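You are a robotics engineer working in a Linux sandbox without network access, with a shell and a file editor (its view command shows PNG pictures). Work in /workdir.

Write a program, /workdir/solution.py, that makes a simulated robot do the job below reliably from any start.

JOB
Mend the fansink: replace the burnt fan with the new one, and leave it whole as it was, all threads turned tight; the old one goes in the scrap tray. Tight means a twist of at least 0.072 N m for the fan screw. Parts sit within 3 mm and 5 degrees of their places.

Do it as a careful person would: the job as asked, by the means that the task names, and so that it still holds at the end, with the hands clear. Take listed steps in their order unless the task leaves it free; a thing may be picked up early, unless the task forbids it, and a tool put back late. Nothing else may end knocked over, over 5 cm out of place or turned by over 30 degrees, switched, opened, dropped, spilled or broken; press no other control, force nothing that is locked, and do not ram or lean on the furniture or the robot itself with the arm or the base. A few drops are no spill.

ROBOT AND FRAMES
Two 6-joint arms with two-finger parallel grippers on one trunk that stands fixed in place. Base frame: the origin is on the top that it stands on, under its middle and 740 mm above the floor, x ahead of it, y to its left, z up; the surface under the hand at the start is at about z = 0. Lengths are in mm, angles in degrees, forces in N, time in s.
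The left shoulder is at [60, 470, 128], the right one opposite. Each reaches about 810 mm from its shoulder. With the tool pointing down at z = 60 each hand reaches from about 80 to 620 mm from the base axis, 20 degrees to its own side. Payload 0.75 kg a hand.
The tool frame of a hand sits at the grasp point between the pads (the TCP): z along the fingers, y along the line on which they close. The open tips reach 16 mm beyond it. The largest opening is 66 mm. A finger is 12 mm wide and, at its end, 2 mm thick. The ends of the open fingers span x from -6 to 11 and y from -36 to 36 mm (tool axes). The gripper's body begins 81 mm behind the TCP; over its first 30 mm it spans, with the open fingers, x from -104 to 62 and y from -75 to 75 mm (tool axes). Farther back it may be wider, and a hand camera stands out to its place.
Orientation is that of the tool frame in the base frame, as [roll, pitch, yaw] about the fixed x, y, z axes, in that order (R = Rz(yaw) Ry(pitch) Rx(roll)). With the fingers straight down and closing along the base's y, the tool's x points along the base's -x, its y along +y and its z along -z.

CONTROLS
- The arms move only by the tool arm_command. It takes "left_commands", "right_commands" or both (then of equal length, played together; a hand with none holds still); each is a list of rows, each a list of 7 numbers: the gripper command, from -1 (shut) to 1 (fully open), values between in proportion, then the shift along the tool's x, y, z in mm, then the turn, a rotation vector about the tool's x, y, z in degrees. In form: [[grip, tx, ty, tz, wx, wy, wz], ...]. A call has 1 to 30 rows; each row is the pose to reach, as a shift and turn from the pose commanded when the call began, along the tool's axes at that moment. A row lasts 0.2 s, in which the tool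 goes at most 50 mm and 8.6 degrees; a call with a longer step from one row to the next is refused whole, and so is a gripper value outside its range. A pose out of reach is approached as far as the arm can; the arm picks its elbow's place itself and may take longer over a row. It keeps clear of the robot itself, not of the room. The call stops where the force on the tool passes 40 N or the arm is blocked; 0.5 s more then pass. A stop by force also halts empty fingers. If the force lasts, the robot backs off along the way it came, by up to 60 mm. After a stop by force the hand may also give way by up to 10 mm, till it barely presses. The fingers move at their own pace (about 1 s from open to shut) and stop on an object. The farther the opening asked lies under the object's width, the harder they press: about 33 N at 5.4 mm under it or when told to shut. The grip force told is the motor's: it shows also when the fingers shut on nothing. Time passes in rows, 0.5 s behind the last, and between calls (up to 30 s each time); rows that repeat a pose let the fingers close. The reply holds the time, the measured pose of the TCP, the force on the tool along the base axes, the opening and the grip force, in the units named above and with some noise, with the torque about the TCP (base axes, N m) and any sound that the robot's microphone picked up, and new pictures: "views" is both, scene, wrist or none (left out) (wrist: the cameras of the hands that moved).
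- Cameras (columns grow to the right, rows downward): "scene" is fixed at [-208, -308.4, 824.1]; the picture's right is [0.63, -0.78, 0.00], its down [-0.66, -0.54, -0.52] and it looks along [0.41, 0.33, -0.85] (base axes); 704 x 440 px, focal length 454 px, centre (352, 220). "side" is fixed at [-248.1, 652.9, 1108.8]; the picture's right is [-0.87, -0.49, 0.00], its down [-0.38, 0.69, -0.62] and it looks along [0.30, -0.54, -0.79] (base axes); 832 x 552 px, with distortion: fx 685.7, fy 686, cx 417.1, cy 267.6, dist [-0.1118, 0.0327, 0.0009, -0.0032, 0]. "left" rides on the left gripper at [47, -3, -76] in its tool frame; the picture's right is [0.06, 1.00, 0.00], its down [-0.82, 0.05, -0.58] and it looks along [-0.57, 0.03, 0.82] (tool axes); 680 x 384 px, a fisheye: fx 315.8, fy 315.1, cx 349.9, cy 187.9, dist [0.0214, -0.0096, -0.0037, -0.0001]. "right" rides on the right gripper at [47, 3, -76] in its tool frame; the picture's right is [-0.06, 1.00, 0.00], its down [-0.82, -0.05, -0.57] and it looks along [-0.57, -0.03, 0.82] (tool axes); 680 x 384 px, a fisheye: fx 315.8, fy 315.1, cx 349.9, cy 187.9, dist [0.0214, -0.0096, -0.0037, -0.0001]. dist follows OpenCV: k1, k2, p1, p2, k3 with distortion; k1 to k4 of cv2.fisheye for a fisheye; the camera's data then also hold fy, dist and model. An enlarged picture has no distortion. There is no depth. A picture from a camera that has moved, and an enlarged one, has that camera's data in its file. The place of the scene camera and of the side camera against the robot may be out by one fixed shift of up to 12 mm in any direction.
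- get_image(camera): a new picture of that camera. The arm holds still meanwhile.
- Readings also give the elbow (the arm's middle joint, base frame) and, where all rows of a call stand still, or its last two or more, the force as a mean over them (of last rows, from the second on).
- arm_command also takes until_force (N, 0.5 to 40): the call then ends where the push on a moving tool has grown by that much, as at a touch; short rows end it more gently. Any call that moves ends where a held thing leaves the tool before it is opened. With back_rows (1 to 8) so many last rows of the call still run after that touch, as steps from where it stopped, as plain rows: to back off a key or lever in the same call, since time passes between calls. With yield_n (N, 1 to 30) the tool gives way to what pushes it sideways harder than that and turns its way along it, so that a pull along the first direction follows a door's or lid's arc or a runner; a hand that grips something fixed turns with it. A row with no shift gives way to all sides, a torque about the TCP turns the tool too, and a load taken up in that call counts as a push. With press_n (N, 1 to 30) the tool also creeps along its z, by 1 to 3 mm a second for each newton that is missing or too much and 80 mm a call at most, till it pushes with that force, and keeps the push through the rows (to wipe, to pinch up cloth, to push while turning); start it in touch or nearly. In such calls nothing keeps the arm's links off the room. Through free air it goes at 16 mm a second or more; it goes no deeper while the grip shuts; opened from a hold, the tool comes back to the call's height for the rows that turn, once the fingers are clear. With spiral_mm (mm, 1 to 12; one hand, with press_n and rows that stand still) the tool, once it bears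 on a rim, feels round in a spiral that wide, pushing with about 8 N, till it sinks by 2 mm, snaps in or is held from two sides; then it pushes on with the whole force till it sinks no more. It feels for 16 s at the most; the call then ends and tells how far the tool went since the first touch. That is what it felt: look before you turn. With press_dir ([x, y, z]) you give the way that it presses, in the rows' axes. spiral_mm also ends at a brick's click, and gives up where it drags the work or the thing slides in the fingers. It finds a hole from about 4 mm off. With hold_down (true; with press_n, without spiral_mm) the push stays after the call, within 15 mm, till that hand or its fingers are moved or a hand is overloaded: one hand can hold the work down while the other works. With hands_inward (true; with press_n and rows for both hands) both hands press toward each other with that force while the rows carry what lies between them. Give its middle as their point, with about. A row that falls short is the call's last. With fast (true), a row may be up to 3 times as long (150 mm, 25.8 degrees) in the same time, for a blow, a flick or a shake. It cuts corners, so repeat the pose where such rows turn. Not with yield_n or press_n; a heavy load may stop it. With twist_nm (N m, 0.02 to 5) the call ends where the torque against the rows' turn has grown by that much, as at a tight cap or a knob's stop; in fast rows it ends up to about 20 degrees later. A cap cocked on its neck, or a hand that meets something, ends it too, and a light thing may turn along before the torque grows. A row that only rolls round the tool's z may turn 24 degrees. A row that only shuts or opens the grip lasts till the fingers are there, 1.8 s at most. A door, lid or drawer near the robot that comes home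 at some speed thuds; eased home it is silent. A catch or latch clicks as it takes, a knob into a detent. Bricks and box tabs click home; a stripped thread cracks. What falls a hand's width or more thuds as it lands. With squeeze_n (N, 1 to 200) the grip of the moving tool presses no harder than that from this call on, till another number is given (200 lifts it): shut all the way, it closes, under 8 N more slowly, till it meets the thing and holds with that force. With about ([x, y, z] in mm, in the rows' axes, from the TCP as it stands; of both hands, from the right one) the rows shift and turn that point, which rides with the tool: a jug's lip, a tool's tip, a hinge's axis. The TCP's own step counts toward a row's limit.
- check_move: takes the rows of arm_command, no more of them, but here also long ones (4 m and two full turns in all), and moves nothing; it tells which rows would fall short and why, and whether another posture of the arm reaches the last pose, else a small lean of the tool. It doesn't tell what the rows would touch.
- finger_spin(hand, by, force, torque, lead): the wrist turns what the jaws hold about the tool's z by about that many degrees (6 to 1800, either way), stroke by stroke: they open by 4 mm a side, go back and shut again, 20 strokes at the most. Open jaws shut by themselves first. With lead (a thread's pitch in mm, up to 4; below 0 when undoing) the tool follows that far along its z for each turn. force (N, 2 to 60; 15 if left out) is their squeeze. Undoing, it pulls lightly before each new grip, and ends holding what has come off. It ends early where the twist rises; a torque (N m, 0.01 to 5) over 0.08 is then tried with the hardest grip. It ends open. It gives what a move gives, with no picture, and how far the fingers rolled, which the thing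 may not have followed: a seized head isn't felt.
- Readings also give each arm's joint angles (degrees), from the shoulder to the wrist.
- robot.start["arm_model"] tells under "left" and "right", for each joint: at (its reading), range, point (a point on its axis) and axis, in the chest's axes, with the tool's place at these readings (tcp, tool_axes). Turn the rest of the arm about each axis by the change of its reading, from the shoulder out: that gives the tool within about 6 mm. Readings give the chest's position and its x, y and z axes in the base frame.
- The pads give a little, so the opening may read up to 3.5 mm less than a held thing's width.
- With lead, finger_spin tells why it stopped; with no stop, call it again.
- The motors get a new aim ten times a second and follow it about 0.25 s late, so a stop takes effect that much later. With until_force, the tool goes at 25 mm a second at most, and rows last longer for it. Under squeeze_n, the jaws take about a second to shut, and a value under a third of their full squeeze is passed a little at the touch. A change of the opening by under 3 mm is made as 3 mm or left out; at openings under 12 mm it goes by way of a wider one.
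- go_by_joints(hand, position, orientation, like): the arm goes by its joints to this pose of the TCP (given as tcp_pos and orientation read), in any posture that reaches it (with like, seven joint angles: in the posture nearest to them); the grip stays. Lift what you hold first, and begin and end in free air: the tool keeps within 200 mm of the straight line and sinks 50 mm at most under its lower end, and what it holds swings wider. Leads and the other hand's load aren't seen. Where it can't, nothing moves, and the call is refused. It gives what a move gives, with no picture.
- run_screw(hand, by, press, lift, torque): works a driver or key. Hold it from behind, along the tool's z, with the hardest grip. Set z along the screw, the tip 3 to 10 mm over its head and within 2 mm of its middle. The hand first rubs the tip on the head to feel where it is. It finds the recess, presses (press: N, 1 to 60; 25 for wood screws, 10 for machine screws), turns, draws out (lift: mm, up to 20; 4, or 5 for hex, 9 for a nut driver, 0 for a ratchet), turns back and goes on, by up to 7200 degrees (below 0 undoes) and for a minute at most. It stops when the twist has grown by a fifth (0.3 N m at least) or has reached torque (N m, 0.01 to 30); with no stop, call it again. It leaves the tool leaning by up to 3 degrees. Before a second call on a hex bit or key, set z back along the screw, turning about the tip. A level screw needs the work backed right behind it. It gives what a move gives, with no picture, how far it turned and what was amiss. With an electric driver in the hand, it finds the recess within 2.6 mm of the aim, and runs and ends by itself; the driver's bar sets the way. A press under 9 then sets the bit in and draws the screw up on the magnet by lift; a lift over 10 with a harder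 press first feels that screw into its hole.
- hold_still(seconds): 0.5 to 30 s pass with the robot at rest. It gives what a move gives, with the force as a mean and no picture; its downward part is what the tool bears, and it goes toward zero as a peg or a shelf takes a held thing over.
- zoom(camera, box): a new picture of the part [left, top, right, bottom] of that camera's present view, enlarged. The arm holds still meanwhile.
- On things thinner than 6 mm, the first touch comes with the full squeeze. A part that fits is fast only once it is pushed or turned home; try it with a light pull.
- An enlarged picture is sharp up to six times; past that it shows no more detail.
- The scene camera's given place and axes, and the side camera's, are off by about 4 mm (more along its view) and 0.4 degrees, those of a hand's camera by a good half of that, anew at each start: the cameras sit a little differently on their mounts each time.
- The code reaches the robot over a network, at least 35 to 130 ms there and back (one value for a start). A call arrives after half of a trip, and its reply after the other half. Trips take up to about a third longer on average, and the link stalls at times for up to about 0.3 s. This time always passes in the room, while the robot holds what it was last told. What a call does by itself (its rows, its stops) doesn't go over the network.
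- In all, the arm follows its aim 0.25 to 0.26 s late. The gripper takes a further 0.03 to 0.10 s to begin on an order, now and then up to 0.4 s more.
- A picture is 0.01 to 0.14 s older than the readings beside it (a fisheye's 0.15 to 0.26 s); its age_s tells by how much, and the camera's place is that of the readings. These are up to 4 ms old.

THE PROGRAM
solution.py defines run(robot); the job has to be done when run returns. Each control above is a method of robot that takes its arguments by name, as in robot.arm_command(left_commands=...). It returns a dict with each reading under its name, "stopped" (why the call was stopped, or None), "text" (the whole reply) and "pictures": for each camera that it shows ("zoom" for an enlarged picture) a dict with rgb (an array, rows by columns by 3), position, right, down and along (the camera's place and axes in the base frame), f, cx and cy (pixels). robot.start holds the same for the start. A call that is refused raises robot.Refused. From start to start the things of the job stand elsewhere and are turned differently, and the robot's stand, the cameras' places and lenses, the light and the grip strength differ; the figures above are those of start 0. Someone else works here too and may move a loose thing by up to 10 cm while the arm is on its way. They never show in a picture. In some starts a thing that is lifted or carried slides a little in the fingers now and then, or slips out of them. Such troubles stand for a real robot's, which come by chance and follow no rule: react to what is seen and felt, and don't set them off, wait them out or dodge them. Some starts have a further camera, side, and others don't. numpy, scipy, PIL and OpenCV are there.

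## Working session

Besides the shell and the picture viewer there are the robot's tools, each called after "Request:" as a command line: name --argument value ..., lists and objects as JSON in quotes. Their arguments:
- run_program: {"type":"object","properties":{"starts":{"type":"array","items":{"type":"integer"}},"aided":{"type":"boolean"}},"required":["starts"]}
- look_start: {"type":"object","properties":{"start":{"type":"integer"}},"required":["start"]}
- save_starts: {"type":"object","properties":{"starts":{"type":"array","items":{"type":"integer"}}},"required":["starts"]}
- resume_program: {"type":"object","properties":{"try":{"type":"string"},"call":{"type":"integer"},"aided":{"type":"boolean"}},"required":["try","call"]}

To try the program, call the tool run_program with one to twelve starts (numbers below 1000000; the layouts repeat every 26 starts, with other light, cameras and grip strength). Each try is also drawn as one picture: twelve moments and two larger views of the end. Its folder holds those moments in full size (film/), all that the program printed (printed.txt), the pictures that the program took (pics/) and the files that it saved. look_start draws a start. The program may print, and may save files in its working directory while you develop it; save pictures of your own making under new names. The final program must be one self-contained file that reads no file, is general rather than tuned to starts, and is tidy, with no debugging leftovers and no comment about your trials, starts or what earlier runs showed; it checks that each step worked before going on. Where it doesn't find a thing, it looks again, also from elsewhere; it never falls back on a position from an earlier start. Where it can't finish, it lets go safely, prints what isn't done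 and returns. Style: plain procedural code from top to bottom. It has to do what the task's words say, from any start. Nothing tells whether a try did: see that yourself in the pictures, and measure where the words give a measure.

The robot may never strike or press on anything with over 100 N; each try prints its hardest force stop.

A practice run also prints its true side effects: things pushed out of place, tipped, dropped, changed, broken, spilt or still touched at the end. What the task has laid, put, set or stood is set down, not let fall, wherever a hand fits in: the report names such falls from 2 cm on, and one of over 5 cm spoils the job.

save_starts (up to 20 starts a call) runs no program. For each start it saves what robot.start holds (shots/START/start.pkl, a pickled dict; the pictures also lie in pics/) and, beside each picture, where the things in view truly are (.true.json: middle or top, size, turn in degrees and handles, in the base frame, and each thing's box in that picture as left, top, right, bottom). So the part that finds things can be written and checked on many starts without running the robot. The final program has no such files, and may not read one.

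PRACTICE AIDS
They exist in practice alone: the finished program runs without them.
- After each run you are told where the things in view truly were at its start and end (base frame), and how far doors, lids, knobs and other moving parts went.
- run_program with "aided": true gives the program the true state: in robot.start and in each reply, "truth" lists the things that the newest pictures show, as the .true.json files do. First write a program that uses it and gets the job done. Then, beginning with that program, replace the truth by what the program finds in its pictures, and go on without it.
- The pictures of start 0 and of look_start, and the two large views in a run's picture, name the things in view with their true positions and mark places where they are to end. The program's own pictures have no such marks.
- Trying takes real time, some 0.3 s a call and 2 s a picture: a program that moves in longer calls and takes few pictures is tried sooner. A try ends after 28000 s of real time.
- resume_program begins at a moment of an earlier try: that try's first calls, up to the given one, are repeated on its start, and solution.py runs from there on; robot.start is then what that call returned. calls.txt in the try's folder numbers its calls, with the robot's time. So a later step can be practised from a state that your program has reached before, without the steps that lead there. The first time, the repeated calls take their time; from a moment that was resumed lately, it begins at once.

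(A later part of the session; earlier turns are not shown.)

```bash
cd /workdir && ls && cat mk.sh && wc -l src/*.py x0.py x1.py x4.py && cat src/a_base.py src/b_arm.py
```

```text
ba0.py
ba1.py
crop.py
e1.py
e2.py
e3.py
emb.py
kin0.py
lib0.py
mk.sh
mont.py
off.py
pics
runs
shots
solution.py
src
start0
sv.py
t1.py
t10.py
t11.py
t12.py
t13.py
t14.py
t15.py
t16.py
t17.py
t18.py
t19.py
t2.py
t20.py
t3.py
t4.py
t5.py
t6.py
t7.py
t8.py
t9.py
tab.py
vis0.py
w
x0.py
x1.py
x2.py
x3.py
x4.py
#!/bin/bash
cat src/[a-z]_*.py src/dev.py x0.py $1 > solution.py; python3 -c "import ast;ast.parse(open('solution.py').read())"
   60 src/a_base.py
  187 src/b_arm.py
  210 src/c_eye.py
   56 src/d_parts.py
   37 src/dev.py
   90 src/e_find.py
   24 x0.py
   30 x1.py
   97 x4.py
  791 total
import cv2
import numpy as np
from scipy.spatial.transform import Rotation

inv = np.linalg.inv
norm = np.linalg.norm


class Trouble(Exception):
    """A step could not be done."""


# ---------------------------------------------------------------- poses

def frame(R=np.eye(3), p=(0, 0, 0)):
    T = np.eye(4)
    T[:3, :3], T[:3, 3] = R, p
    return T


def turn(vector):
    return Rotation.from_rotvec(vector, degrees=True).as_matrix()


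def rotvec(T):
    return Rotation.from_matrix(T[:3, :3]).as_rotvec(degrees=True)


def apply(T, points):
    return np.asarray(points, float) @ T[:3, :3].T + T[:3, 3]


def upright(x, y, z=0.0, yaw=0.0):
    return frame(turn([0, 0, yaw]), (x, y, z))


def shifted(T, by):
    return frame(T[:3, :3], T[:3, 3] + by)


def yaw_of(T):
    return float(np.degrees(np.arctan2(T[1, 0], T[0, 0])))


def tilt_of(T):
    return float(np.degrees(np.arccos(np.clip(T[2, 2], -1, 1))))


def levelled(T, z):
    return upright(T[0, 3], T[1, 3], z, yaw_of(T))


def wrap(angle, period=360.0):
    return (angle + period / 2) % period - period / 2


def gap(goal, T):
    """Shift and turn (base axes) that take the pose T to the goal."""
    return np.r_[goal[:3, 3] - T[:3, 3], rotvec(goal @ inv(T))]


# ---------------------------------------------------------------- the arms

TIP = np.array([0.0, 0.0, 16.0])       # the fingers' ends in the tool frame
OPENING = 66.0
JOINTS = [0, 1, 3, 4, 5, 6]
PLAY = np.array([0.18, 0.72, 0.28, 0.16, 0.26, 0.12])   # half of each joint's dead band


def new_hand(robot, name):
    """All that is known of one arm: its model, its readings and its errors."""
    model = robot.start["arm_model"][name]
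    chest = np.array(robot.start["chest position"], float)
    axes = np.array(model["axis"], float)[JOINTS]
    hand = {
        "robot": robot, "name": name, "grip": 1.0, "slack": np.zeros(6),
        "axes": axes / norm(axes, axis=1, keepdims=True),
        "points": np.array(model["point"], float)[JOINTS] + chest,
        "at": np.array(model["at"], float)[JOINTS],
        "range": np.array(model["range"], float)[JOINTS],
        "home": frame(nearest_rotation(np.array(model["tool_axes"]).T), model["tcp"] + chest),
        "offsets": np.zeros(6), "residue": np.zeros(6), "sightings": [],
    }
    hand["told_mount"] = inv(hand["home"]) @ camera_pose(robot.start["pictures"][name])
    hand["mount"] = hand["told_mount"]
    take_readings(hand, robot.start)
    return hand


def nearest_rotation(M):
    U, _, V = np.linalg.svd(M)
    return U @ V


def camera_pose(picture):
    axes = np.array([picture["right"], picture["down"], picture["along"]]).T
    return frame(nearest_rotation(axes), picture["position"])


def forward(hand, q):
    """The tool's pose at the joint angles q, and its Jacobian (per degree)."""
    T, axes, points = np.eye(4), [], []
    for axis, point, R in zip(hand["axes"], hand["points"], turn(hand["axes"] * (q - hand["at"])[:, None])):
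        axes.append(T[:3, :3] @ axis)
        points.append(apply(T, point))
        T = T @ frame(R, point - R @ point)
    T = T @ hand["home"]
    return T, np.vstack([np.radians(np.cross(axes, T[:3, 3] - points)).T, np.transpose(axes)])


def joints_for(hand, T, q):
    for _ in range(20):
        here, J = forward(hand, q)
        step = np.linalg.solve(J.T @ J + 1e-4 * np.eye(6), J.T @ gap(T, here))
        q = q + step / max(1.0, np.abs(step).max() / 20)
        if np.abs(step).max() < 1e-3:
            break
    return q


def take_readings(hand, reply):
    name = hand["name"]
    R = Rotation.from_euler("xyz", reply[name + "_orientation"], degrees=True).as_matrix()
    read = frame(R, reply[name + "_tcp_pos"])
    hand["q"] = joints_for(hand, read, np.array(reply[name + "_joint angles"], float)[JOINTS])
    hand["width"] = reply[name + "_gripper_width"]
    hand["force"] = np.array(reply.get(name + "_mean force", reply[name + "_contact_force"]))
    hand["torque"] = np.array(reply[name + "_wrist_torque"])


def tool(hand, q=None):
    """Where the tool truly is, as far as the pictures have shown."""
    T = forward(hand, (hand["q"] if q is None else q) + hand["offsets"])[0]
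    return frame(turn(hand["residue"][3:]) @ T[:3, :3], T[:3, 3] + hand["residue"][:3])


def joints_to_reach(hand, goal, q):
    bare = frame(turn(-hand["residue"][3:]) @ goal[:3, :3], goal[:3, 3] - hand["residue"][:3])
    return joints_for(hand, bare, q + hand["offsets"]) - hand["offsets"]


def anchor(hand, q, true_tool, learn=True):
    """Take in a measured pose of the tool at the readings q; all such sightings give the joints' offsets."""
    if learn:
        hand["sightings"].append((q, true_tool))
        weight = np.array([2.0, 2.0, 2.0, 4.0, 4.0, 4.0]) / np.sqrt(1 + len(hand["sightings"]) / 4)
        doubt = np.array([4.0, 1.5, 1.5, 2.5, 2.5, 3.0, 20.0, 20.0, 4.0])
        for _ in range(3):
            H, g = np.diag(doubt ** -2), -np.r_[hand["offsets"], 0, 0, 0] / doubt ** 2
            for seen_at, seen in hand["sightings"]:
                T, J = forward(hand, seen_at + hand["offsets"])
                A = np.c_[J, np.eye(6, 3)] * weight[:, None]
                H, g = H + A.T @ A, g + A.T @ (gap(seen, T) * weight)
            hand["offsets"] = hand["offsets"] + np.linalg.solve(H, g)[:6]
    hand["residue"] = gap(true_tool, forward(hand, q + hand["offsets"])[0])


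def pointing_down(tip, facing):
    """The tool's pose with the fingers' ends at tip and the camera on the side `facing`."""
    return frame(turn([0, 0, facing]) @ np.diag([1.0, -1.0, -1.0]), tip) @ frame(p=-TIP)


def tip_of(hand):
    return apply(tool(hand), TIP)


def path_to(hand, goal, step, q):
    """Joint angles along the straight way to the goal, with the wrist's roll kept in range."""
    start = tool(hand, q)
    for extra in (0, -360, 360):
        relative = inv(start) @ goal
        roll = np.degrees(np.arctan2(relative[1, 0] - relative[0, 1], relative[0, 0] + relative[1, 1]))
        lean = rotvec(relative[:3, :3] @ turn([0, 0, -roll]))
        roll += extra
        if abs(roll) > 350:
            continue
        shift = goal[:3, 3] - start[:3, 3]
        count = int(max(1, np.ceil(max(norm(shift) / step, np.hypot(roll, norm(lean)) / 7.0))))
        path = [q]
        for share in np.arange(1, count + 1) / count:
            R = start[:3, :3] @ turn(lean * share) @ turn([0, 0, roll * share])
            path.append(joints_to_reach(hand, frame(R, start[:3, 3] + shift * share), path[-1]))
        if abs(path[-1][5]) < hand["range"][5, 1] - 2:
            return path[1:]
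    raise Trouble("the wrist cannot turn that far")


def command(hand, rows, **options):
    reply = hand["robot"].arm_command(**{hand["name"] + "_commands": rows}, **options)
    take_readings(hand, reply)
    return reply


def follow(hand, path, **options):
    """Run through joint angles, aiming past each joint's dead band. Gives why it stopped, or None."""
    for first in range(0, len(path), 30):
        part, before = path[first:first + 30], hand["q"]
        aimed = inv(forward(hand, before + hand["slack"])[0])
        rows, slack, last = [], hand["slack"], before
        for q in part:
            slack = np.clip(slack + PLAY * (q - last) / 0.06, -PLAY, PLAY) if len(path) > 1 \
                else PLAY * np.tanh((q - last) / 0.1)
            T, last = aimed @ forward(hand, q + slack)[0], q
            rows.append([hand["grip"], *map(float, T[:3, 3]), *map(float, rotvec(T))])
        reply = command(hand, rows, **options)
        moved, slack = hand["q"] - before, slack + part[-1] - hand["q"]
        trust = 0.4 * np.clip((np.abs(moved) - 0.08) / 0.1, 0, 1)
        sliding = PLAY * np.sign(moved if len(part) < 3 else hand["q"] - part[-3])
        hand["slack"] = np.clip(slack + trust * (sliding - slack), -PLAY - 0.12, PLAY + 0.12)
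        if reply["stopped"]:
            hand["slack"] = np.zeros(6)
            return reply["stopped"]
    return None


def move(hand, *goals, step=35.0, **options):
    path = [hand["q"]]
    for goal in goals:
        path += path_to(hand, goal, step, path[-1])
    return follow(hand, path[1:], **options)


def settle(hand, goal, point=TIP, across=0.5, height=0.6, angle=0.8, tries=20):
    """Nudge the arm until a point that rides with the tool is at its place."""
    for attempt in range(tries):
        T = tool(hand)
        miss, lean = apply(goal, point) - apply(T, point), rotvec(goal @ inv(T))
        ease = 1 + attempt / tries
        trace("  settle", hand["name"], attempt, miss, lean, hand["slack"])
        if norm(miss[:2]) < across * ease and abs(miss[2]) < height * ease and norm(lean) < angle * ease:
            return True
        if norm(miss) > 4 or norm(lean) > 3:
            move(hand, goal, step=10)
            continue
        J = forward(hand, hand["q"] + hand["offsets"])[1]
        J[:3] += np.radians(np.cross(J[3:].T, T[:3, :3] @ point)).T
        weight = 1 / np.array([across, across, height, angle, angle, angle])
        A = J * weight[:, None]
        nudge = np.linalg.solve(A.T @ A + np.diag([2.0, 20.0, 2.0, 1.0, 1.0, 0.3]), A.T @ (np.r_[miss, lean] * weight))
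        follow(hand, [hand["q"] + 0.85 * nudge])
    return False


def set_fingers(hand, width, **options):
    hand["grip"] = float(np.clip(2 * width / OPENING - 1, -1, 1))
    command(hand, [[hand["grip"], 0, 0, 0, 0, 0, 0]] * 2, **options)
```

```bash
cd /workdir && cat src/c_eye.py src/d_parts.py src/e_find.py src/dev.py
```

```text
# ---------------------------------------------------------------- pictures and edge fitting

GREY, YELLOW, RED, BLUE = range(4)
CHANNELS = np.array([[1 / 3, 1 / 3, 1 / 3], [0.5, 0.5, -1], [1, -0.5, -0.5], [-0.7, -0.3, 1]], np.float32)
NEAR_BOX = [165, 0, 535, 200]
WIDE_BOX = [90, 0, 610, 200]


def prepared(picture):
    channels = cv2.GaussianBlur(picture["rgb"].astype(np.float32) @ CHANNELS.T, (0, 0), 0.8)
    return {"rgb": picture["rgb"], "channels": channels, "f": picture["f"], "mask": None,
            "centre": np.array([picture["cx"], picture["cy"]]) - 0.5, "told": camera_pose(picture)}


def look(hand, box=NEAR_BOX):
    """An enlarged picture from the hand's camera, with the readings that belong to it."""
    take_readings(hand, hand["robot"].hold_still(seconds=0.5))
    view = prepared(hand["robot"].zoom(camera=hand["name"], box=box)["pictures"]["zoom"])
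    view["q"], view["mask"] = hand["q"], finger_mask(view, hand)
    record(hand, view)
    return view


def eye(hand, view):
    return tool(hand, view["q"]) @ hand["mount"]


def pixels(view, Q):
    return view["centre"] + view["f"] * Q[..., :2] / np.maximum(Q[..., 2:], 1e-3)


def sample(image, uv):
    uv = uv.astype(np.float32)
    return cv2.remap(image, uv[..., 0], uv[..., 1], cv2.INTER_LINEAR, borderMode=cv2.BORDER_REPLICATE)


# An edge model is an array of rows: point, tangent, channel and sign. Seen from
# above, the side left of the tangent is the brighter one if the sign is 1, the
# darker one if it is -1, and either if it is 0.

def line(a, b, channel, sign, step=2.0, trim=1.0):
    a, b = np.array(a, float), np.array(b, float)
    length = norm(b - a)
    along = np.linspace(trim, length - trim, max(2, int((length - 2 * trim) / step) + 1))
    tangent = (b - a) / length
    return np.c_[a + along[:, None] * tangent, np.tile([*tangent, channel, sign], (len(along), 1))]


def circle(x, y, z, radius, channel, sign, count=12):
    a = (np.arange(count) + 0.5) * 2 * np.pi / count
    ones = np.ones(count)
    return np.c_[x + radius * np.cos(a), y + radius * np.sin(a), z * ones,
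                 -np.sin(a), np.cos(a), 0 * ones, channel * ones, sign * ones]


def sides(half_x, half_y, at):
    """The four sides of a box, anticlockwise, and whether each faces the point `at`."""
    corners = [(half_x, -half_y), (half_x, half_y), (-half_x, half_y), (-half_x, -half_y)]
    facing = (at[0] > half_x, at[1] > half_y, at[0] < -half_x, at[1] < -half_y)
    return [(corners[k], corners[(k + 1) % 4], facing[k]) for k in range(4)]


def outline(half_x, half_y, bottom, top, at, channel, sign, step=2.0, trim=2.0):
    return np.vstack([line((*a, bottom if facing else top), (*b, bottom if facing else top), channel, sign, step, trim)
                      for a, b, facing in sides(half_x, half_y, at)])


def placed(T, edges):
    return np.c_[apply(T, edges[:, :3]), edges[:, 3:6] @ T[:3, :3].T, edges[:, 6:]]


def unhidden(edges, at, low, high, T=np.eye(4)):
    """The edges that a box (from low to high in the frame T) doesn't hide from the point `at`."""
    at = apply(inv(T), at)
    ray = apply(inv(T), edges[:, :3]) - at
    ray[np.abs(ray) < 1e-9] = 1e-9
    a, b = (np.array(low) - at) / ray, (np.array(high) - at) / ray
    enters, leaves = np.minimum(a, b).max(1), np.maximum(a, b).min(1)
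    return edges[(enters > leaves) | (leaves < 0) | (enters > 1 - 0.3 / norm(ray, axis=1))]


def in_sight(view, Q):
    uv = pixels(view, Q)
    rows, columns = view["rgb"].shape[:2]
    inside = (Q[..., 2] > 5) & (uv > 3).all(-1) & (uv < [columns - 4, rows - 4]).all(-1)
    if view["mask"] is None:
        return inside
    at = np.clip(uv, 0, [columns - 1, rows - 1]).astype(int)
    return inside & (view["mask"][at[..., 1], at[..., 0]] == 0)


def nearest_edges(view, T, edges, reach):
    """For each model point, the best step in the picture along its normal: place, normal and strength."""
    Q = apply(T, edges[:, :3])
    uv = pixels(view, Q)
    tangent = pixels(view, Q + 0.05 * edges[:, 3:6] @ T[:3, :3].T) - uv
    tangent /= norm(tangent, axis=1, keepdims=True) + 1e-12
    normal = np.c_[-tangent[:, 1], tangent[:, 0]]
    s, each = np.arange(-reach - 1.5, reach + 1.51, 0.5), np.arange(len(edges))
    across = uv[:, None] + s[None, :, None] * normal[:, None]
    profile = sum(sample(view["channels"], across + k * tangent[:, None]) for k in (-1, 0, 1))
    profile = profile[each, :, edges[:, 6].astype(int)] / 3
    step, s = profile[:, :-4] - profile[:, 4:], s[2:-2]
    step = np.where(edges[:, 7:] == 0, np.abs(step), step * edges[:, 7:])
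    peak = (step[:, 1:-1] >= step[:, :-2]) & (step[:, 1:-1] > step[:, 2:])
    merit = peak * np.sqrt(np.maximum(step[:, 1:-1], 0)) * np.exp(-0.5 * (s[1:-1] / (0.8 * reach)) ** 2)
    k = merit.argmax(1) + 1
    a, b, c = step[each, k - 1], step[each, k], step[each, k + 1]
    offset = s[k] + np.clip(0.25 * (a - c) / np.minimum(a - 2 * b + c, -1e-6), -0.5, 0.5)
    return uv + offset[:, None] * normal, normal, np.where(peak[each, k - 1], b, 0)


def fit(view, T, model, reaches=(8, 5, 3, 2, 2), stiffness=(0.01,) * 3 + (1.0,) * 3, weak=4.0):
    """Refine the pose T of a model in the camera's frame. Gives the pose and the share of edges found."""
    start, share = T, 0.0
    hold = np.array(stiffness, float)
    for reach in reaches:
        edges = model(inv(T)[:3, 3])
        edges = edges[in_sight(view, apply(T, edges[:, :3]))]
        if len(edges) < 20:
            return T, 0.0
        found, normal, strength = nearest_edges(view, T, edges, reach)
        sure = np.clip(strength / (3 * weak), 0, 1) * (strength > weak)
        for scale in (0.5, 0.5, 0.25, 0.25, 0.25):
            Q = apply(T, edges[:, :3])
            miss = ((found - pixels(view, Q)) * normal).sum(1)
            G = (np.c_[normal, -(normal * Q[:, :2]).sum(1) / Q[:, 2]] * view["f"] / Q[:, 2:]) @ T[:3, :3]
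            J = np.c_[G, np.radians(np.cross(edges[:, :3], G))]
            w = sure / (1 + (miss / (reach * scale)) ** 2) ** 2
            away = inv(start) @ T
            d = np.linalg.solve(J.T @ (J * w[:, None]) + np.diag(hold),
                                J.T @ (w * miss) - hold * np.r_[away[:3, 3], rotvec(away)])
            T = T @ frame(turn(d[3:]), d[:3])
        share = float(np.mean((sure > 0) & (np.abs(miss) < 1.0)))
    view["last_fit"] = (T, edges, (sure > 0) & (np.abs(miss) < 1.0))
    return T, share


def from_above(view, camera, z, centre, span, cell):
    """The picture laid onto the plane at height z (rows along x, columns along y), and what of it is in sight."""
    steps = np.arange(-int(span / cell), int(span / cell) + 1) * cell
    X, Y = np.meshgrid(centre[0] + steps, centre[1] + steps, indexing="ij")
    Q = apply(inv(camera), np.dstack([X, Y, np.full_like(X, z)]))
    return sample(view["channels"], pixels(view, Q)), in_sight(view, Q), X, Y


def sweep(view, camera, edges, z, centre, span, yaws, cell=1.0, keep=3, soft=3.0):
    """The likeliest places (x, y, yaw) of a flat edge model on the plane at height z."""
    size = int(norm(edges[:, :2], axis=1).max() / cell) + 2
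    flat, seen, X, Y = from_above(view, camera, z, centre, span + size * cell, cell)
    flat, slopes = cv2.GaussianBlur(flat, (0, 0), 1.3), {}
    for channel in np.unique(edges[:, 6]).astype(int):
        g = np.dstack(np.gradient(flat[..., channel])) * seen[..., None]
        slopes[channel] = (g / (norm(g, axis=2, keepdims=True) + soft)).astype(np.float32)
    scores = []
    for yaw in yaws:
        turned, score = placed(upright(0, 0, 0, yaw), edges), 0
        at = np.round(turned[:, :2] / cell).astype(int) + size
        brighter = np.c_[-turned[:, 4], turned[:, 3]] * turned[:, 7:]
        for channel, slope in slopes.items():
            kernel, own = np.zeros((2 * size + 1, 2 * size + 1, 2), np.float32), edges[:, 6] == channel
            np.add.at(kernel, (at[own, 0], at[own, 1]), brighter[own])
            score = score + cv2.matchTemplate(slope, kernel, cv2.TM_CCORR)
        scores.append(score)
    scores, places = np.array(scores), []
    for _ in range(keep):
        k, i, j = np.unravel_index(scores.argmax(), scores.shape)
        places.append((X[i + size, j + size], Y[i + size, j + size], yaws[k]))
        scores[max(0, k - 2):k + 3, max(0, i - 6):i + 7, max(0, j - 6):j + 7] = -np.inf
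    return places


# ---------------------------------------------------------------- the fingers in their camera

def finger_corners(width, side):
    """A finger's outline: far up its outer edge, round its end, far up its inner edge."""
    points = np.array([(13.4, 18.3, -14.0), (7.6, 4.4, 16.0), (8.4, 0.0, 16.0), (-1.3, 0.0, 16.0), (-16.7, 4.3, -24.0)])
    return (points + [0, width / 2, 0]) * [1, side, 1]


def finger_edges(width):
    edges = []
    for side in (-1, 1):
        corners = finger_corners(width, side)
        for a, b in ((0, 1), (2, 3), (3, 4)):
            edges.append(line(corners[a], corners[b], GREY, 0, 0.6 if a == 2 else 1.5, 1.2))
    return np.vstack(edges)


def finger_mask(view, hand):
    mask = np.zeros(view["rgb"].shape[:2], np.uint8)
    for side in (-1, 1):
        uv = pixels(view, apply(inv(hand["mount"]), finger_corners(hand["width"], side)))
        uv = np.vstack([[uv[0, 0] + side * 900, 2000], uv[0] + [side * 900, -30], uv, [uv[-1, 0], 2000]])
        cv2.fillPoly(mask, [np.round(uv).astype(np.int32)], 1)
    return cv2.dilate(mask, np.ones((9, 9), np.uint8))


def calibrate_mount(hand, view):
    """Find the camera's place on the hand from the open fingers' outlines."""
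    edges, bare = finger_edges(hand["width"]), dict(view, mask=None)
    fits = [fit(bare, inv(hand["told_mount"]) @ frame(p=(x, y, 0)), lambda at: edges,
                (20, 12, 7, 4, 2, 2), (0.01,) * 3 + (30.0,) * 3) for x in (-4, 0, 4) for y in (-3, 3)]
    T, share = max(fits, key=lambda f: f[1])
    trace("mount", hand["name"], share, inv(T)[:3, 3], gap(inv(T), hand["told_mount"]))
    if share > 0.7:
        hand["mount"] = inv(T)
    return share > 0.7


# ---------------------------------------------------------------- the parts (mm, z up from each one's underside)

HALF = 30.0                            # half the width of a fan and of the guard
HOLE = 24.5                            # their holes, from the middle lines
SINK_TOP, FAN_HEIGHT, GUARD_HEIGHT = 38.0, 25.0, 7.0
FAN_TOP = SINK_TOP + FAN_HEIGHT
GUARD_TOP = FAN_TOP + GUARD_HEIGHT
TRAY_FLOOR, TRAY_RIM = 4.0, 35.0
CORNERS = HOLE * np.array([(1, -1), (-1, 1), (1, 1), (-1, -1)])
ABOVE = np.array([0.0, 0.0, 1000.0])


def plate_edges(at):
    edges = [outline(56.05, 72.1, 0, 7.05, at, YELLOW, 1, 3)]
    for x, y in ((49.15, 65.2), (49.15, -65.2), (-49.15, 65.2), (-49.15, -65.2)):
        edges += [circle(x, y, 9.4, 1.3, GREY, -1, 8), circle(x, y, 9.4, 3.4, YELLOW, -1, 10)]
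    edges = unhidden(np.vstack(edges), at, (-39, -51, 0), (39, 51, 22))
    return unhidden(edges, at, (-34, -46, 0), (34, 46, SINK_TOP))


def fin_edges():
    edges = []
    for y in np.outer([-1, 1], 44.55 - 2.97 * np.arange(4)).ravel():
        edges += [line((-33, y - 0.55, SINK_TOP), (33, y - 0.55, SINK_TOP), GREY, 1, 6, 2),
                  line((33, y + 0.55, SINK_TOP), (-33, y + 0.55, SINK_TOP), GREY, 1, 6, 2)]
    return np.vstack(edges)


def guard_edges(at, ground=1):
    """The guard; ground is 1 over something darker than itself and -1 over something brighter."""
    top = GUARD_HEIGHT
    edges = [line((*a, top), (*b, top), GREY, 0 if facing else -1, 2.5, 2) for a, b, facing in sides(HALF, HALF, at)]
    edges.append(circle(0, 0, top, 27.85, GREY, -ground, 40))
    for radius in (7, 14, 21):
        edges += [circle(0, 0, top - 0.1, radius - 0.62, GREY, -ground, radius + 5),
                  circle(0, 0, top - 0.1, radius + 0.62, GREY, ground, radius + 5)]
    return np.vstack(edges)



def fan_edges(at):
    top = FAN_HEIGHT
    edges = [line((*a, top), (*b, top), GREY, 1, 2.5, 4) for a, b, _ in sides(HALF, HALF, at)]
    edges += [circle(x, y, top, 2.6, GREY, -1, 8) for x, y in CORNERS]
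    return np.vstack(edges + [circle(0, 0, top, 28.05, GREY, -1, 40), circle(0, 0, 23.3, 7.15, BLUE, 1, 16),
                              circle(0, 0, 23.3, 5.4, BLUE, -1, 12)])


def tray_edges(at):
    edges = []
    for k, (a, b, facing) in enumerate(sides(88.0, 64.3, at)):
        if not facing:
            edges.append(line((*a, 35 if k % 2 else 32.5), (*b, 35 if k % 2 else 32.5), RED, 1, 4, 4))
    return np.vstack(edges + [line((*a, TRAY_RIM), (*b, TRAY_RIM), GREY, -1, 4, 4)
                              for a, b, facing in sides(75.5, 60.7, at) if not facing])
# ---------------------------------------------------------------- finding the jig

def blobs(view, camera, z, test, least, cell=2.0):
    """Patches on the plane at height z whose colour passes a test: (x, y, area), the largest first."""
    flat, seen, X, Y = from_above(view, camera, z, camera[:2, 3], 420, cell)
    mask = cv2.morphologyEx((test(flat) & seen).astype(np.uint8), cv2.MORPH_CLOSE, np.ones((5, 5), np.uint8))
    found = []
    for contour in cv2.findContours(mask, cv2.RETR_EXTERNAL, cv2.CHAIN_APPROX_SIMPLE)[0]:
        moments = cv2.moments(cv2.convexHull(contour))
        if moments["m00"] * cell ** 2 > least:
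            found.append((X[0, 0] + cell * moments["m01"] / moments["m00"],
                          Y[0, 0] + cell * moments["m10"] / moments["m00"], moments["m00"] * cell ** 2))
    return sorted(found, key=lambda blob: -blob[2])


def is_yellow(flat):
    return (flat[..., YELLOW] > 0.17 * flat[..., GREY] + 8) & (flat[..., RED] < flat[..., YELLOW])


def plate_near(view, camera, centre, span, yaws):
    """The jig's plate in the camera's frame, looked for around a place."""
    edges = outline(56.05, 72.1, 0, 0, ABOVE, YELLOW, 1)
    far = norm(camera[:3, 3] - [*centre, 0]) > 260
    fits = [fit(view, inv(camera) @ upright(x, y, 0, yaw), plate_edges, (6, 4, 3, 2) if far else (20, 14, 9, 6, 4, 3, 2))
            for x, y, yaw in sweep(view, camera, edges, 7, centre, span, yaws, cell=1.5)]
    return max(fits, key=lambda f: f[1])


def jig_model(top):
    """Plate, fins and what lies on top (a function of the eye's place, or None) as one model."""
    def model(at):
        edges = np.vstack([plate_edges(at), fin_edges()])
        if top is None:
            return edges
        return np.vstack([unhidden(edges, at, (-HALF - 1, -HALF - 1, SINK_TOP), (HALF + 1, HALF + 1, GUARD_TOP)), top(at)])
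    return model


def guard_on_top(at):
    return placed(upright(0, 0, FAN_TOP), guard_edges(at - [0, 0, FAN_TOP]))


def jig_in(view, T, top, first=20):
    """Refine the jig's pose in the camera's frame: the plate first, the fine fins last."""
    if first > 8:
        T = fit(view, T, plate_edges, (first, 12, 8, 5, 3))[0]
    if top is not None:
        T = fit(view, T, lambda at: np.vstack([plate_edges(at), top(at)]), (8, 5, 3, 2))[0]
    return fit(view, T, jig_model(top), (3, 2, 2))


def locate(hand, jig, top, learn=True, view=None):
    """Look at the jig and correct the hand's pose by it. Gives the view, or None."""
    view = view or look(hand)
    camera = eye(hand, view)
    T, share = max((jig_in(view, inv(camera) @ jig, top, first) for first in (8, 20)), key=lambda f: f[1])
    if share < 0.6:
        T, share = jig_in(view, plate_near(view, camera, jig[:2, 3], 35, yaw_of(jig) + np.arange(-10, 11, 2.0))[0], top, 8)
    true_tool = jig @ inv(T) @ inv(hand["mount"])
    trace("locate", share, gap(true_tool, tool(hand, view["q"])), "tip in jig", apply(inv(jig) @ true_tool, TIP))
    if share < 0.6:
        return None
    anchor(hand, view["q"], true_tool, learn)
    return view


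# ---------------------------------------------------------------- finding loose parts

LYING = (0.01,) * 3 + (300.0, 300.0, 1.0)
HANGING = (0.01,) * 3 + (3.0, 3.0, 1.0)


def part_in(view, camera, model, guess, reaches=(10, 6, 4, 3, 2), stiffness=LYING):
    T, share = fit(view, inv(camera) @ guess, model, reaches, stiffness)
    return camera @ T, share


def part_near(view, camera, model, z, centre, span, period=90):
    """A part that lies flat with its underside at z: its pose and the share of its edges found."""
    edges, far = model(ABOVE), camera[2, 3] - z > 260
    places = sweep(view, camera, edges, z + edges[:, 2].max(), centre, span, np.arange(0, period, 4.0), 1.5 if span > 60 else 1.0)
    return max((part_in(view, camera, model, upright(x, y, z, yaw), (4, 3, 2, 2) if far else (10, 6, 4, 3, 2))
                for x, y, yaw in places), key=lambda f: f[1])


def hide_box(view, T, low, high):
    """Leave out of a view what a box, at the pose T in the camera's frame, covers."""
    corners = np.array(np.meshgrid(*zip(low, high))).reshape(3, -1).T
    hull = cv2.convexHull(np.round(pixels(view, apply(T, corners))).astype(np.int32))
    return dict(view, mask=cv2.fillConvexPoly(view["mask"].copy(), hull, 1))

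import pickle
np.set_printoptions(precision=2, suppress=True, linewidth=200)
DEV = {"log": open("log.txt", "w"), "n": 0}


def trace(*a):
    print(*[round(x, 2) if isinstance(x, float) else x for x in a], file=DEV["log"], flush=True)


def record(hand, view):
    DEV["n"] += 1
    trace("look", DEV["n"], hand["name"], "tip", tip_of(hand), "facing", yaw_of(tool(hand)), "w", hand["width"])
    keep = {k: v for k, v in view.items() if k not in ("channels", "mask", "rgb")}
    keep["png"] = cv2.imencode(".png", view["rgb"][..., ::-1])[1]
    pickle.dump((keep, {k: v for k, v in hand.items() if k != "robot"}), open("v%03d.pkl" % DEV["n"], "wb"))


def brief(reply, hand):
    trace(hand["name"], "t", reply.get("time"), "tip", tip_of(hand), "facing", yaw_of(tool(hand)), "w", hand["width"], "F", hand["force"], "T", hand["torque"], "stopped", reply["stopped"])
    trace("   |", [l for l in reply["text"].split("\n") if not l.startswith(("left", "right", "chest", "time"))])
    for t in reply.get("truth", []):
        if t["name"] in DEV.get("watch", ("fan screw",)):
            trace("   truth", t["name"], t["centre"], t["yaw"], t["tilt"])


def spy(robot, point, r=25, cam="side"):
    c = CAMS[cam] if "CAMS" in globals() else robot.start["pictures"][cam]
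    d = np.array(point, float) - c["position"]
    u, v = c["cx"] + c["f"] * (d @ c["right"]) / (d @ c["along"]), c["cy"] + c["f"] * (d @ c["down"]) / (d @ c["along"])
    r = r * c["f"] / (d @ c["along"])
    H, W = c["shape"] if "shape" in c else c["rgb"].shape[:2]
    reply = robot.zoom(camera=cam, box=[int(max(0, u - 1.5 * r)), int(max(0, v - r)), int(min(W, u + 1.5 * r)), int(min(H, v + r))])
    for t in reply.get("truth", []):
        if t["name"] in DEV.get("watch", ("fan screw",)):
            trace("   truth", t["name"], t["centre"], t["yaw"], t["tilt"])
```

```bash
cd /workdir && cat x0.py x1.py x4.py
```

```text
def prologue(robot):
    L, R = new_hand(robot, "left"), new_hand(robot, "right")
    for h in (L, R):
        T = tool(h); move(h, shifted(T, (0, 0, 338 - T[2, 3])))
    move(L, pointing_down((120, 250, 290), 180))
    move(R, pointing_down((120, -200, 320), 180))
    v = look(R, WIDE_BOX); calibrate_mount(R, v)
    cam = eye(R, v)
    c = [plate_near(v, cam, b[:2], 25, np.arange(-90, 90, 4.)) for b in blobs(v, cam, 7, is_yellow, 4000)[:3]]
    T, share = max(c, key=lambda f: f[1]); jig = levelled(cam @ T, 0)
    trace("survey", [x[1] for x in c], (cam @ T)[:3, 3], yaw_of(jig))
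    move(R, pointing_down(apply(jig, (0, 0, 200)), 180), pointing_down(apply(jig, (0, 0, 110)), 180))
    v = look(R); calibrate_mount(R, v); cam = eye(R, v)
    T, share = plate_near(v, cam, jig[:2, 3], 35, yaw_of(jig) + np.arange(-10, 11, 2.))
    T, share = jig_in(v, T, guard_on_top, 8)
    jig = levelled(cam @ T, 0)
    trace("jig", share, (cam @ T)[:3, 3], yaw_of(cam @ T), tilt_of(cam @ T))
    anchor(R, v["q"], jig @ inv(T) @ inv(R["mount"]))
    return L, R, jig


def save(name, *things):
    pickle.dump([{k: v for k, v in t.items() if k != "robot"} if isinstance(t, dict) else t for t in things], open(name, "wb"))

def roll(hand, by, width):
    hand["grip"] = 2 * width / OPENING - 1
    count = int(np.ceil(abs(by) / 23.9))
    return command(hand, [[hand["grip"], 0, 0, 0, 0, 0, by * k / count] for k in range(count + 1)])

def screws(r):
    return [(t["centre"], t["yaw"], t["tilt"]) for t in r.get("truth", []) if t["name"] == "fan screw"]

def run(robot):
    L, R, jig = prologue(robot)
    set_fingers(R, 17)
    for sx, sy in ((1, -1), (-1, 1)):
        s = apply(jig, (sx * HOLE, sy * HOLE, 0))
        move(R, pointing_down(s + [0, 0, 88], 180)); locate(R, jig, guard_on_top)
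        goal = pointing_down(s + [0, 0, 79], 100)
        move(R, goal, step=8); settle(R, goal); locate(R, jig, guard_on_top)
        for k in range(16):
            if k % 2 == 0:
                settle(R, pointing_down(s + [0, 0, 71.0 + min(2.5, 0.25 * k)], 100), across=0.5, height=0.5); locate(R, jig, guard_on_top)
                record(R, prepared(robot.zoom(camera="right", box=[310, 140, 390, 220])["pictures"]["zoom"]))
            r = roll(R, -167, 0)
            trace("stroke", k, "tip", apply(inv(jig), tip_of(R)), "w", R["width"], r["right_gripper_force"], "F", R["force"], "Tz", R["torque"] @ forward(R, R["q"])[0][:3, 2], screws(r), r["stopped"])
            r = roll(R, 167, 16)
            trace("   back", "tip", apply(inv(jig), tip_of(R)), screws(r), r["stopped"])
        locate(R, jig, guard_on_top)
        move(R, pointing_down(s + [0, 0, 92], 100), step=8)
    move(R, pointing_down(apply(jig, (0, 0, 110)), 180)); locate(R, jig, guard_on_top)
    move(R, pointing_down((120, -260, 260), 180))
    save("state.pkl", L, R, jig)

DEV["watch"] = ("fan screw", "finger guard", "burnt fan", "new fan", "server heat sink")
def tell(hand, tag):
    r = hand["robot"].hold_still(seconds=0.5); take_readings(hand, r)
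    trace(tag, "t", r["time"], "tip", tip_of(hand), "w", hand["width"], "F", hand["force"], [(t["name"][-6:], t["centre"], t["yaw"], t["tilt"]) for t in r.get("truth", []) if t["name"] in DEV["watch"] and "centre" in t])

def grasp_pose(part, height, facing):
    facing = facing + wrap(yaw_of(part) - facing, 90)
    return pointing_down(apply(part, (0, 0, height)), facing) @ frame(p=(-2, 0, 0))

def in_hand(hand, model, held):
    v = look(hand)
    T, share = fit(v, inv(hand["mount"]) @ held, model, (10, 6, 4, 3, 2), HANGING)
    new = hand["mount"] @ T
    trace("in hand", share, gap(new, held))
    return new, v

def go(hand, goal, **kw):
    s = move(hand, goal, **kw)
    if s: trace("STOPPED", s)

def run(robot):
    L, R, jig = STATE
    L["robot"] = R["robot"] = robot
    v = look(L, WIDE_BOX); calibrate_mount(L, v); cam = eye(L, v)
    tray, share = part_near(v, cam, tray_edges, 0, (80, 220), 150, 180); trace("tray", share, tray[:3, 3], yaw_of(tray))
    survey = v
    move(L, pointing_down(apply(jig, (10, 40, 200)), 180), pointing_down(apply(jig, (10, 30, 125)), 180))
    v = look(L); calibrate_mount(L, v); locate(L, jig, guard_on_top, view=v)
    stack = jig @ upright(0, 0, FAN_TOP)
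    go(L, grasp_pose(stack, 18, 180)); v = locate(L, jig, guard_on_top); calibrate_mount(L, v)
    tray, share = part_near(survey, eye(L, survey), tray_edges, 0, (80, 220), 150, 180); trace("tray", share, tray[:3, 3], yaw_of(tray))
    stack, share = part_in(v, eye(L, v), guard_edges, stack, (4, 3, 2)); trace("guard", share, (inv(jig) @ stack)[:3, 3])
    settle(L, grasp_pose(stack, 12, 180), across=0.7, height=2)
    g = grasp_pose(stack, -12, 180); go(L, g, step=6); settle(L, g, across=0.7, height=1.5)
    tell(L, "around"); set_fingers(L, 0); tell(L, "shut")
    held, v = in_hand(L, guard_edges, inv(tool(L)) @ stack)
    start = tool(L)
    go(L, shifted(start, (0, 0, 8)), step=3); tell(L, "lift 8"); held, v = in_hand(L, guard_edges, held)
    go(L, shifted(start, (0, 0, 44)), step=4); tell(L, "lift 44"); held, v = in_hand(L, guard_edges, held)
    spy(robot, apply(jig, (0, 0, 70)), 70, cam="scene")
    over = upright(*tray[:2, 3], 25 + 55, yaw_of(stack)) @ inv(held)
    go(L, shifted(over, (0, 0, 27)), step=25); held, v = in_hand(L, guard_edges, held)
    go(L, shifted(over, (0, 0, -30)), step=10); look(L)
    go(L, shifted(over, (0, 0, -53)), step=4); tell(L, "down")
    stack = tool(L) @ held
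    set_fingers(L, 66); tell(L, "open")
    go(L, shifted(tool(L), (0, 0, 50)), step=8); look(L); tell(L, "clear")
    save("state1.pkl", L, R, jig, stack)

    v = look(R, WIDE_BOX); set_fingers(R, 66)
    fan, share = part_near(v, eye(R, v), fan_edges, 0, (110, -220), 200); trace("fan", share, fan[:3, 3], yaw_of(fan))
    go(R, pointing_down(apply(jig, (0, 0, 160)), 180)); go(R, pointing_down(apply(jig, (0, 0, 85)), 180)); locate(R, jig, None)
    go(R, grasp_pose(fan, 110, 180))
    for h in (70, 38):
        go(R, grasp_pose(fan, h, 180)); v = look(R)
        fan, share = part_near(v, eye(R, v), fan_edges, 0, fan[:2, 3], 30); trace("fan", share, fan[:3, 3], yaw_of(fan))
    settle(R, grasp_pose(fan, 32, 180), across=0.7, height=2)
    g = grasp_pose(fan, 12, 180); go(R, g, step=6); settle(R, g, across=0.7, height=1.5)
    set_fingers(R, 0); tell(R, "shut")
    held = inv(tool(R)) @ fan
    go(R, shifted(tool(R), (0, 0, 85)), step=12); held, v = in_hand(R, fan_edges, held)
    place = jig @ upright(0, 0, SINK_TOP, 90 * round(wrap(yaw_of(fan) - yaw_of(jig)) / 90))
    go(R, shifted(place, (0, 0, 42)) @ inv(held), step=25)
    for h in (38, 33):
        held, v = in_hand(R, fan_edges, held)
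        locate(R, jig, None, view=hide_box(v, inv(R["mount"]) @ held, (-32, -32, -1), (32, 32, 26)))
        settle(R, shifted(place, (0, 0, h)) @ inv(held), held[:3, 3])
    go(R, shifted(place, (0, 0, 22)) @ inv(held), step=2); tell(R, "on pins"); held, v = in_hand(R, fan_edges, held)
    go(R, shifted(place, (0, 0, -1)) @ inv(held), step=3); tell(R, "home"); trace((inv(jig) @ tool(R) @ held)[:3, 3])
    set_fingers(R, 66); go(R, shifted(tool(R), (0, 0, 45)), step=8); look(R); tell(R, "clear")
    go(R, pointing_down((120, -260, 220), 180))
    save("state2.pkl", L, R, jig, stack)

    v = look(L)
    stack, share = part_near(v, eye(L, v), guard_edges, 29, stack[:2, 3], 30); trace("guard", share, stack[:3, 3], yaw_of(stack))
    g = grasp_pose(stack, 13, 180); go(L, g); settle(L, g, across=0.7, height=2); v = look(L)
    stack, share = part_in(v, eye(L, v), guard_edges, stack); trace("guard", share, stack[:3, 3], yaw_of(stack))
    g = grasp_pose(stack, 2, 180); go(L, g, step=4); settle(L, g, across=0.7, height=0.6)
    set_fingers(L, 0); tell(L, "shut"); held, v = in_hand(L, guard_edges, inv(tool(L)) @ stack)
    start = tool(L)
    go(L, shifted(start, (0, 0, 40)), step=4); tell(L, "lift 40"); held, v = in_hand(L, guard_edges, held)
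    place = jig @ upright(0, 0, FAN_TOP, 90 * round(wrap(yaw_of(stack) - yaw_of(jig)) / 90))
    go(L, shifted(start, (0, 0, 80)), step=12)
    go(L, shifted(place, (0, 0, 45)) @ inv(held), step=25)
    white = lambda at: guard_edges(at, -1)
    for h in (38, 35):
        held, v = in_hand(L, white, held)
        locate(L, jig, None, view=hide_box(hide_box(v, inv(L["mount"]) @ held, (-32, -32, -1), (32, 32, 11)), inv(eye(L, v)) @ jig, (-31, -31, 38), (31, 31, 63)))
        settle(L, shifted(place, (0, 0, h)) @ inv(held), held[:3, 3], across=0.35)
    spy(robot, apply(jig, (0, 0, 70)), 60, cam="side")
    go(L, shifted(place, (0, 0, 26)) @ inv(held), step=2); tell(L, "screws in"); look(L)
    go(L, shifted(place, (0, 0, 9)) @ inv(held), step=3); tell(L, "over pins"); look(L)
    go(L, shifted(place, (0, 0, 0)) @ inv(held), step=2); tell(L, "home"); trace((inv(jig) @ tool(L) @ held)[:3, 3])
    set_fingers(L, 66); go(L, shifted(tool(L), (0, 0, 35)), step=8); look(L); tell(L, "clear")
    go(L, pointing_down((120, 250, 220), 180))
    save("state3.pkl", L, R, jig, stack)
```

Request:
resume_program --try "016_start8" --call 219 --aided true

```text
start 8: the program ran to its end; ended at 420 s after 153 calls; force stops 0; side effects: none; picture: runs/017_start8/film.png
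truly, at the start (base frame, mm): server heat sink middle [110.0, 0.0, 39.0], turned -90.0 degrees; new fan middle [91.0, -159.0, 13.0], turned -95.0 degrees; finger guard middle [110.0, 0.0, 66.0], turned -90.0 degrees; fan screw middle [134.0, -25.0, 54.0], turned -90.0 degrees; burnt fan middle [110.0, 0.0, 51.0], turned -90.0 degrees; scrap tray top [48.0, 204.0, 4.0], turned -112.0 degrees; cold plate leaflet middle [342.0, -212.0, 133.0], turned 91.0 degrees; fansink leaflet middle [347.0, 253.0, 133.0], turned -75.0 degrees; copper base plate middle [580.0, -160.0, 9.0], turned 90.0 degrees; manifold block middle [580.0, -305.0, 8.0], turned 90.0 degrees; scrap tray middle [48.0, 204.0, 18.0], turned -112.0 degrees; short cross screwdriver middle [-10.0, -233.0, 69.0], turned -90.0 degrees; hex driver middle [602.0, 340.0, 69.0], turned 90.0 degrees; fibre gasket middle [685.0, -160.0, 18.0], turned 90.0 degrees; hose fitting middle [615.0, 176.0, 23.0], turned 90.0 degrees; hose fitting middle [615.0, 224.0, 23.0], turned 90.0 degrees
truly, at the end (base frame, mm): server heat sink middle [110.0, 0.0, 39.0], turned -90.0 degrees; new fan middle [110.0, 0.0, 51.0], turned -90.0 degrees; finger guard middle [110.0, 0.0, 67.0], turned -90.0 degrees; fan screw middle [85.0, 25.0, 57.0], turned 14.0 degrees; fan screw middle [134.0, -24.0, 57.0], turned 73.0 degrees; burnt fan middle [44.0, 202.0, 17.0], turned -90.0 degrees; scrap tray top [48.0, 204.0, 4.0], turned -112.0 degrees; short cross screwdriver middle [-10.0, -233.0, 69.0], turned -90.0 degrees; scrap tray middle [48.0, 204.0, 18.0], turned -112.0 degrees; cold plate leaflet middle [341.0, -212.0, 133.0], turned 91.0 degrees; fansink leaflet middle [347.0, 253.0, 133.0], turned -75.0 degrees
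```

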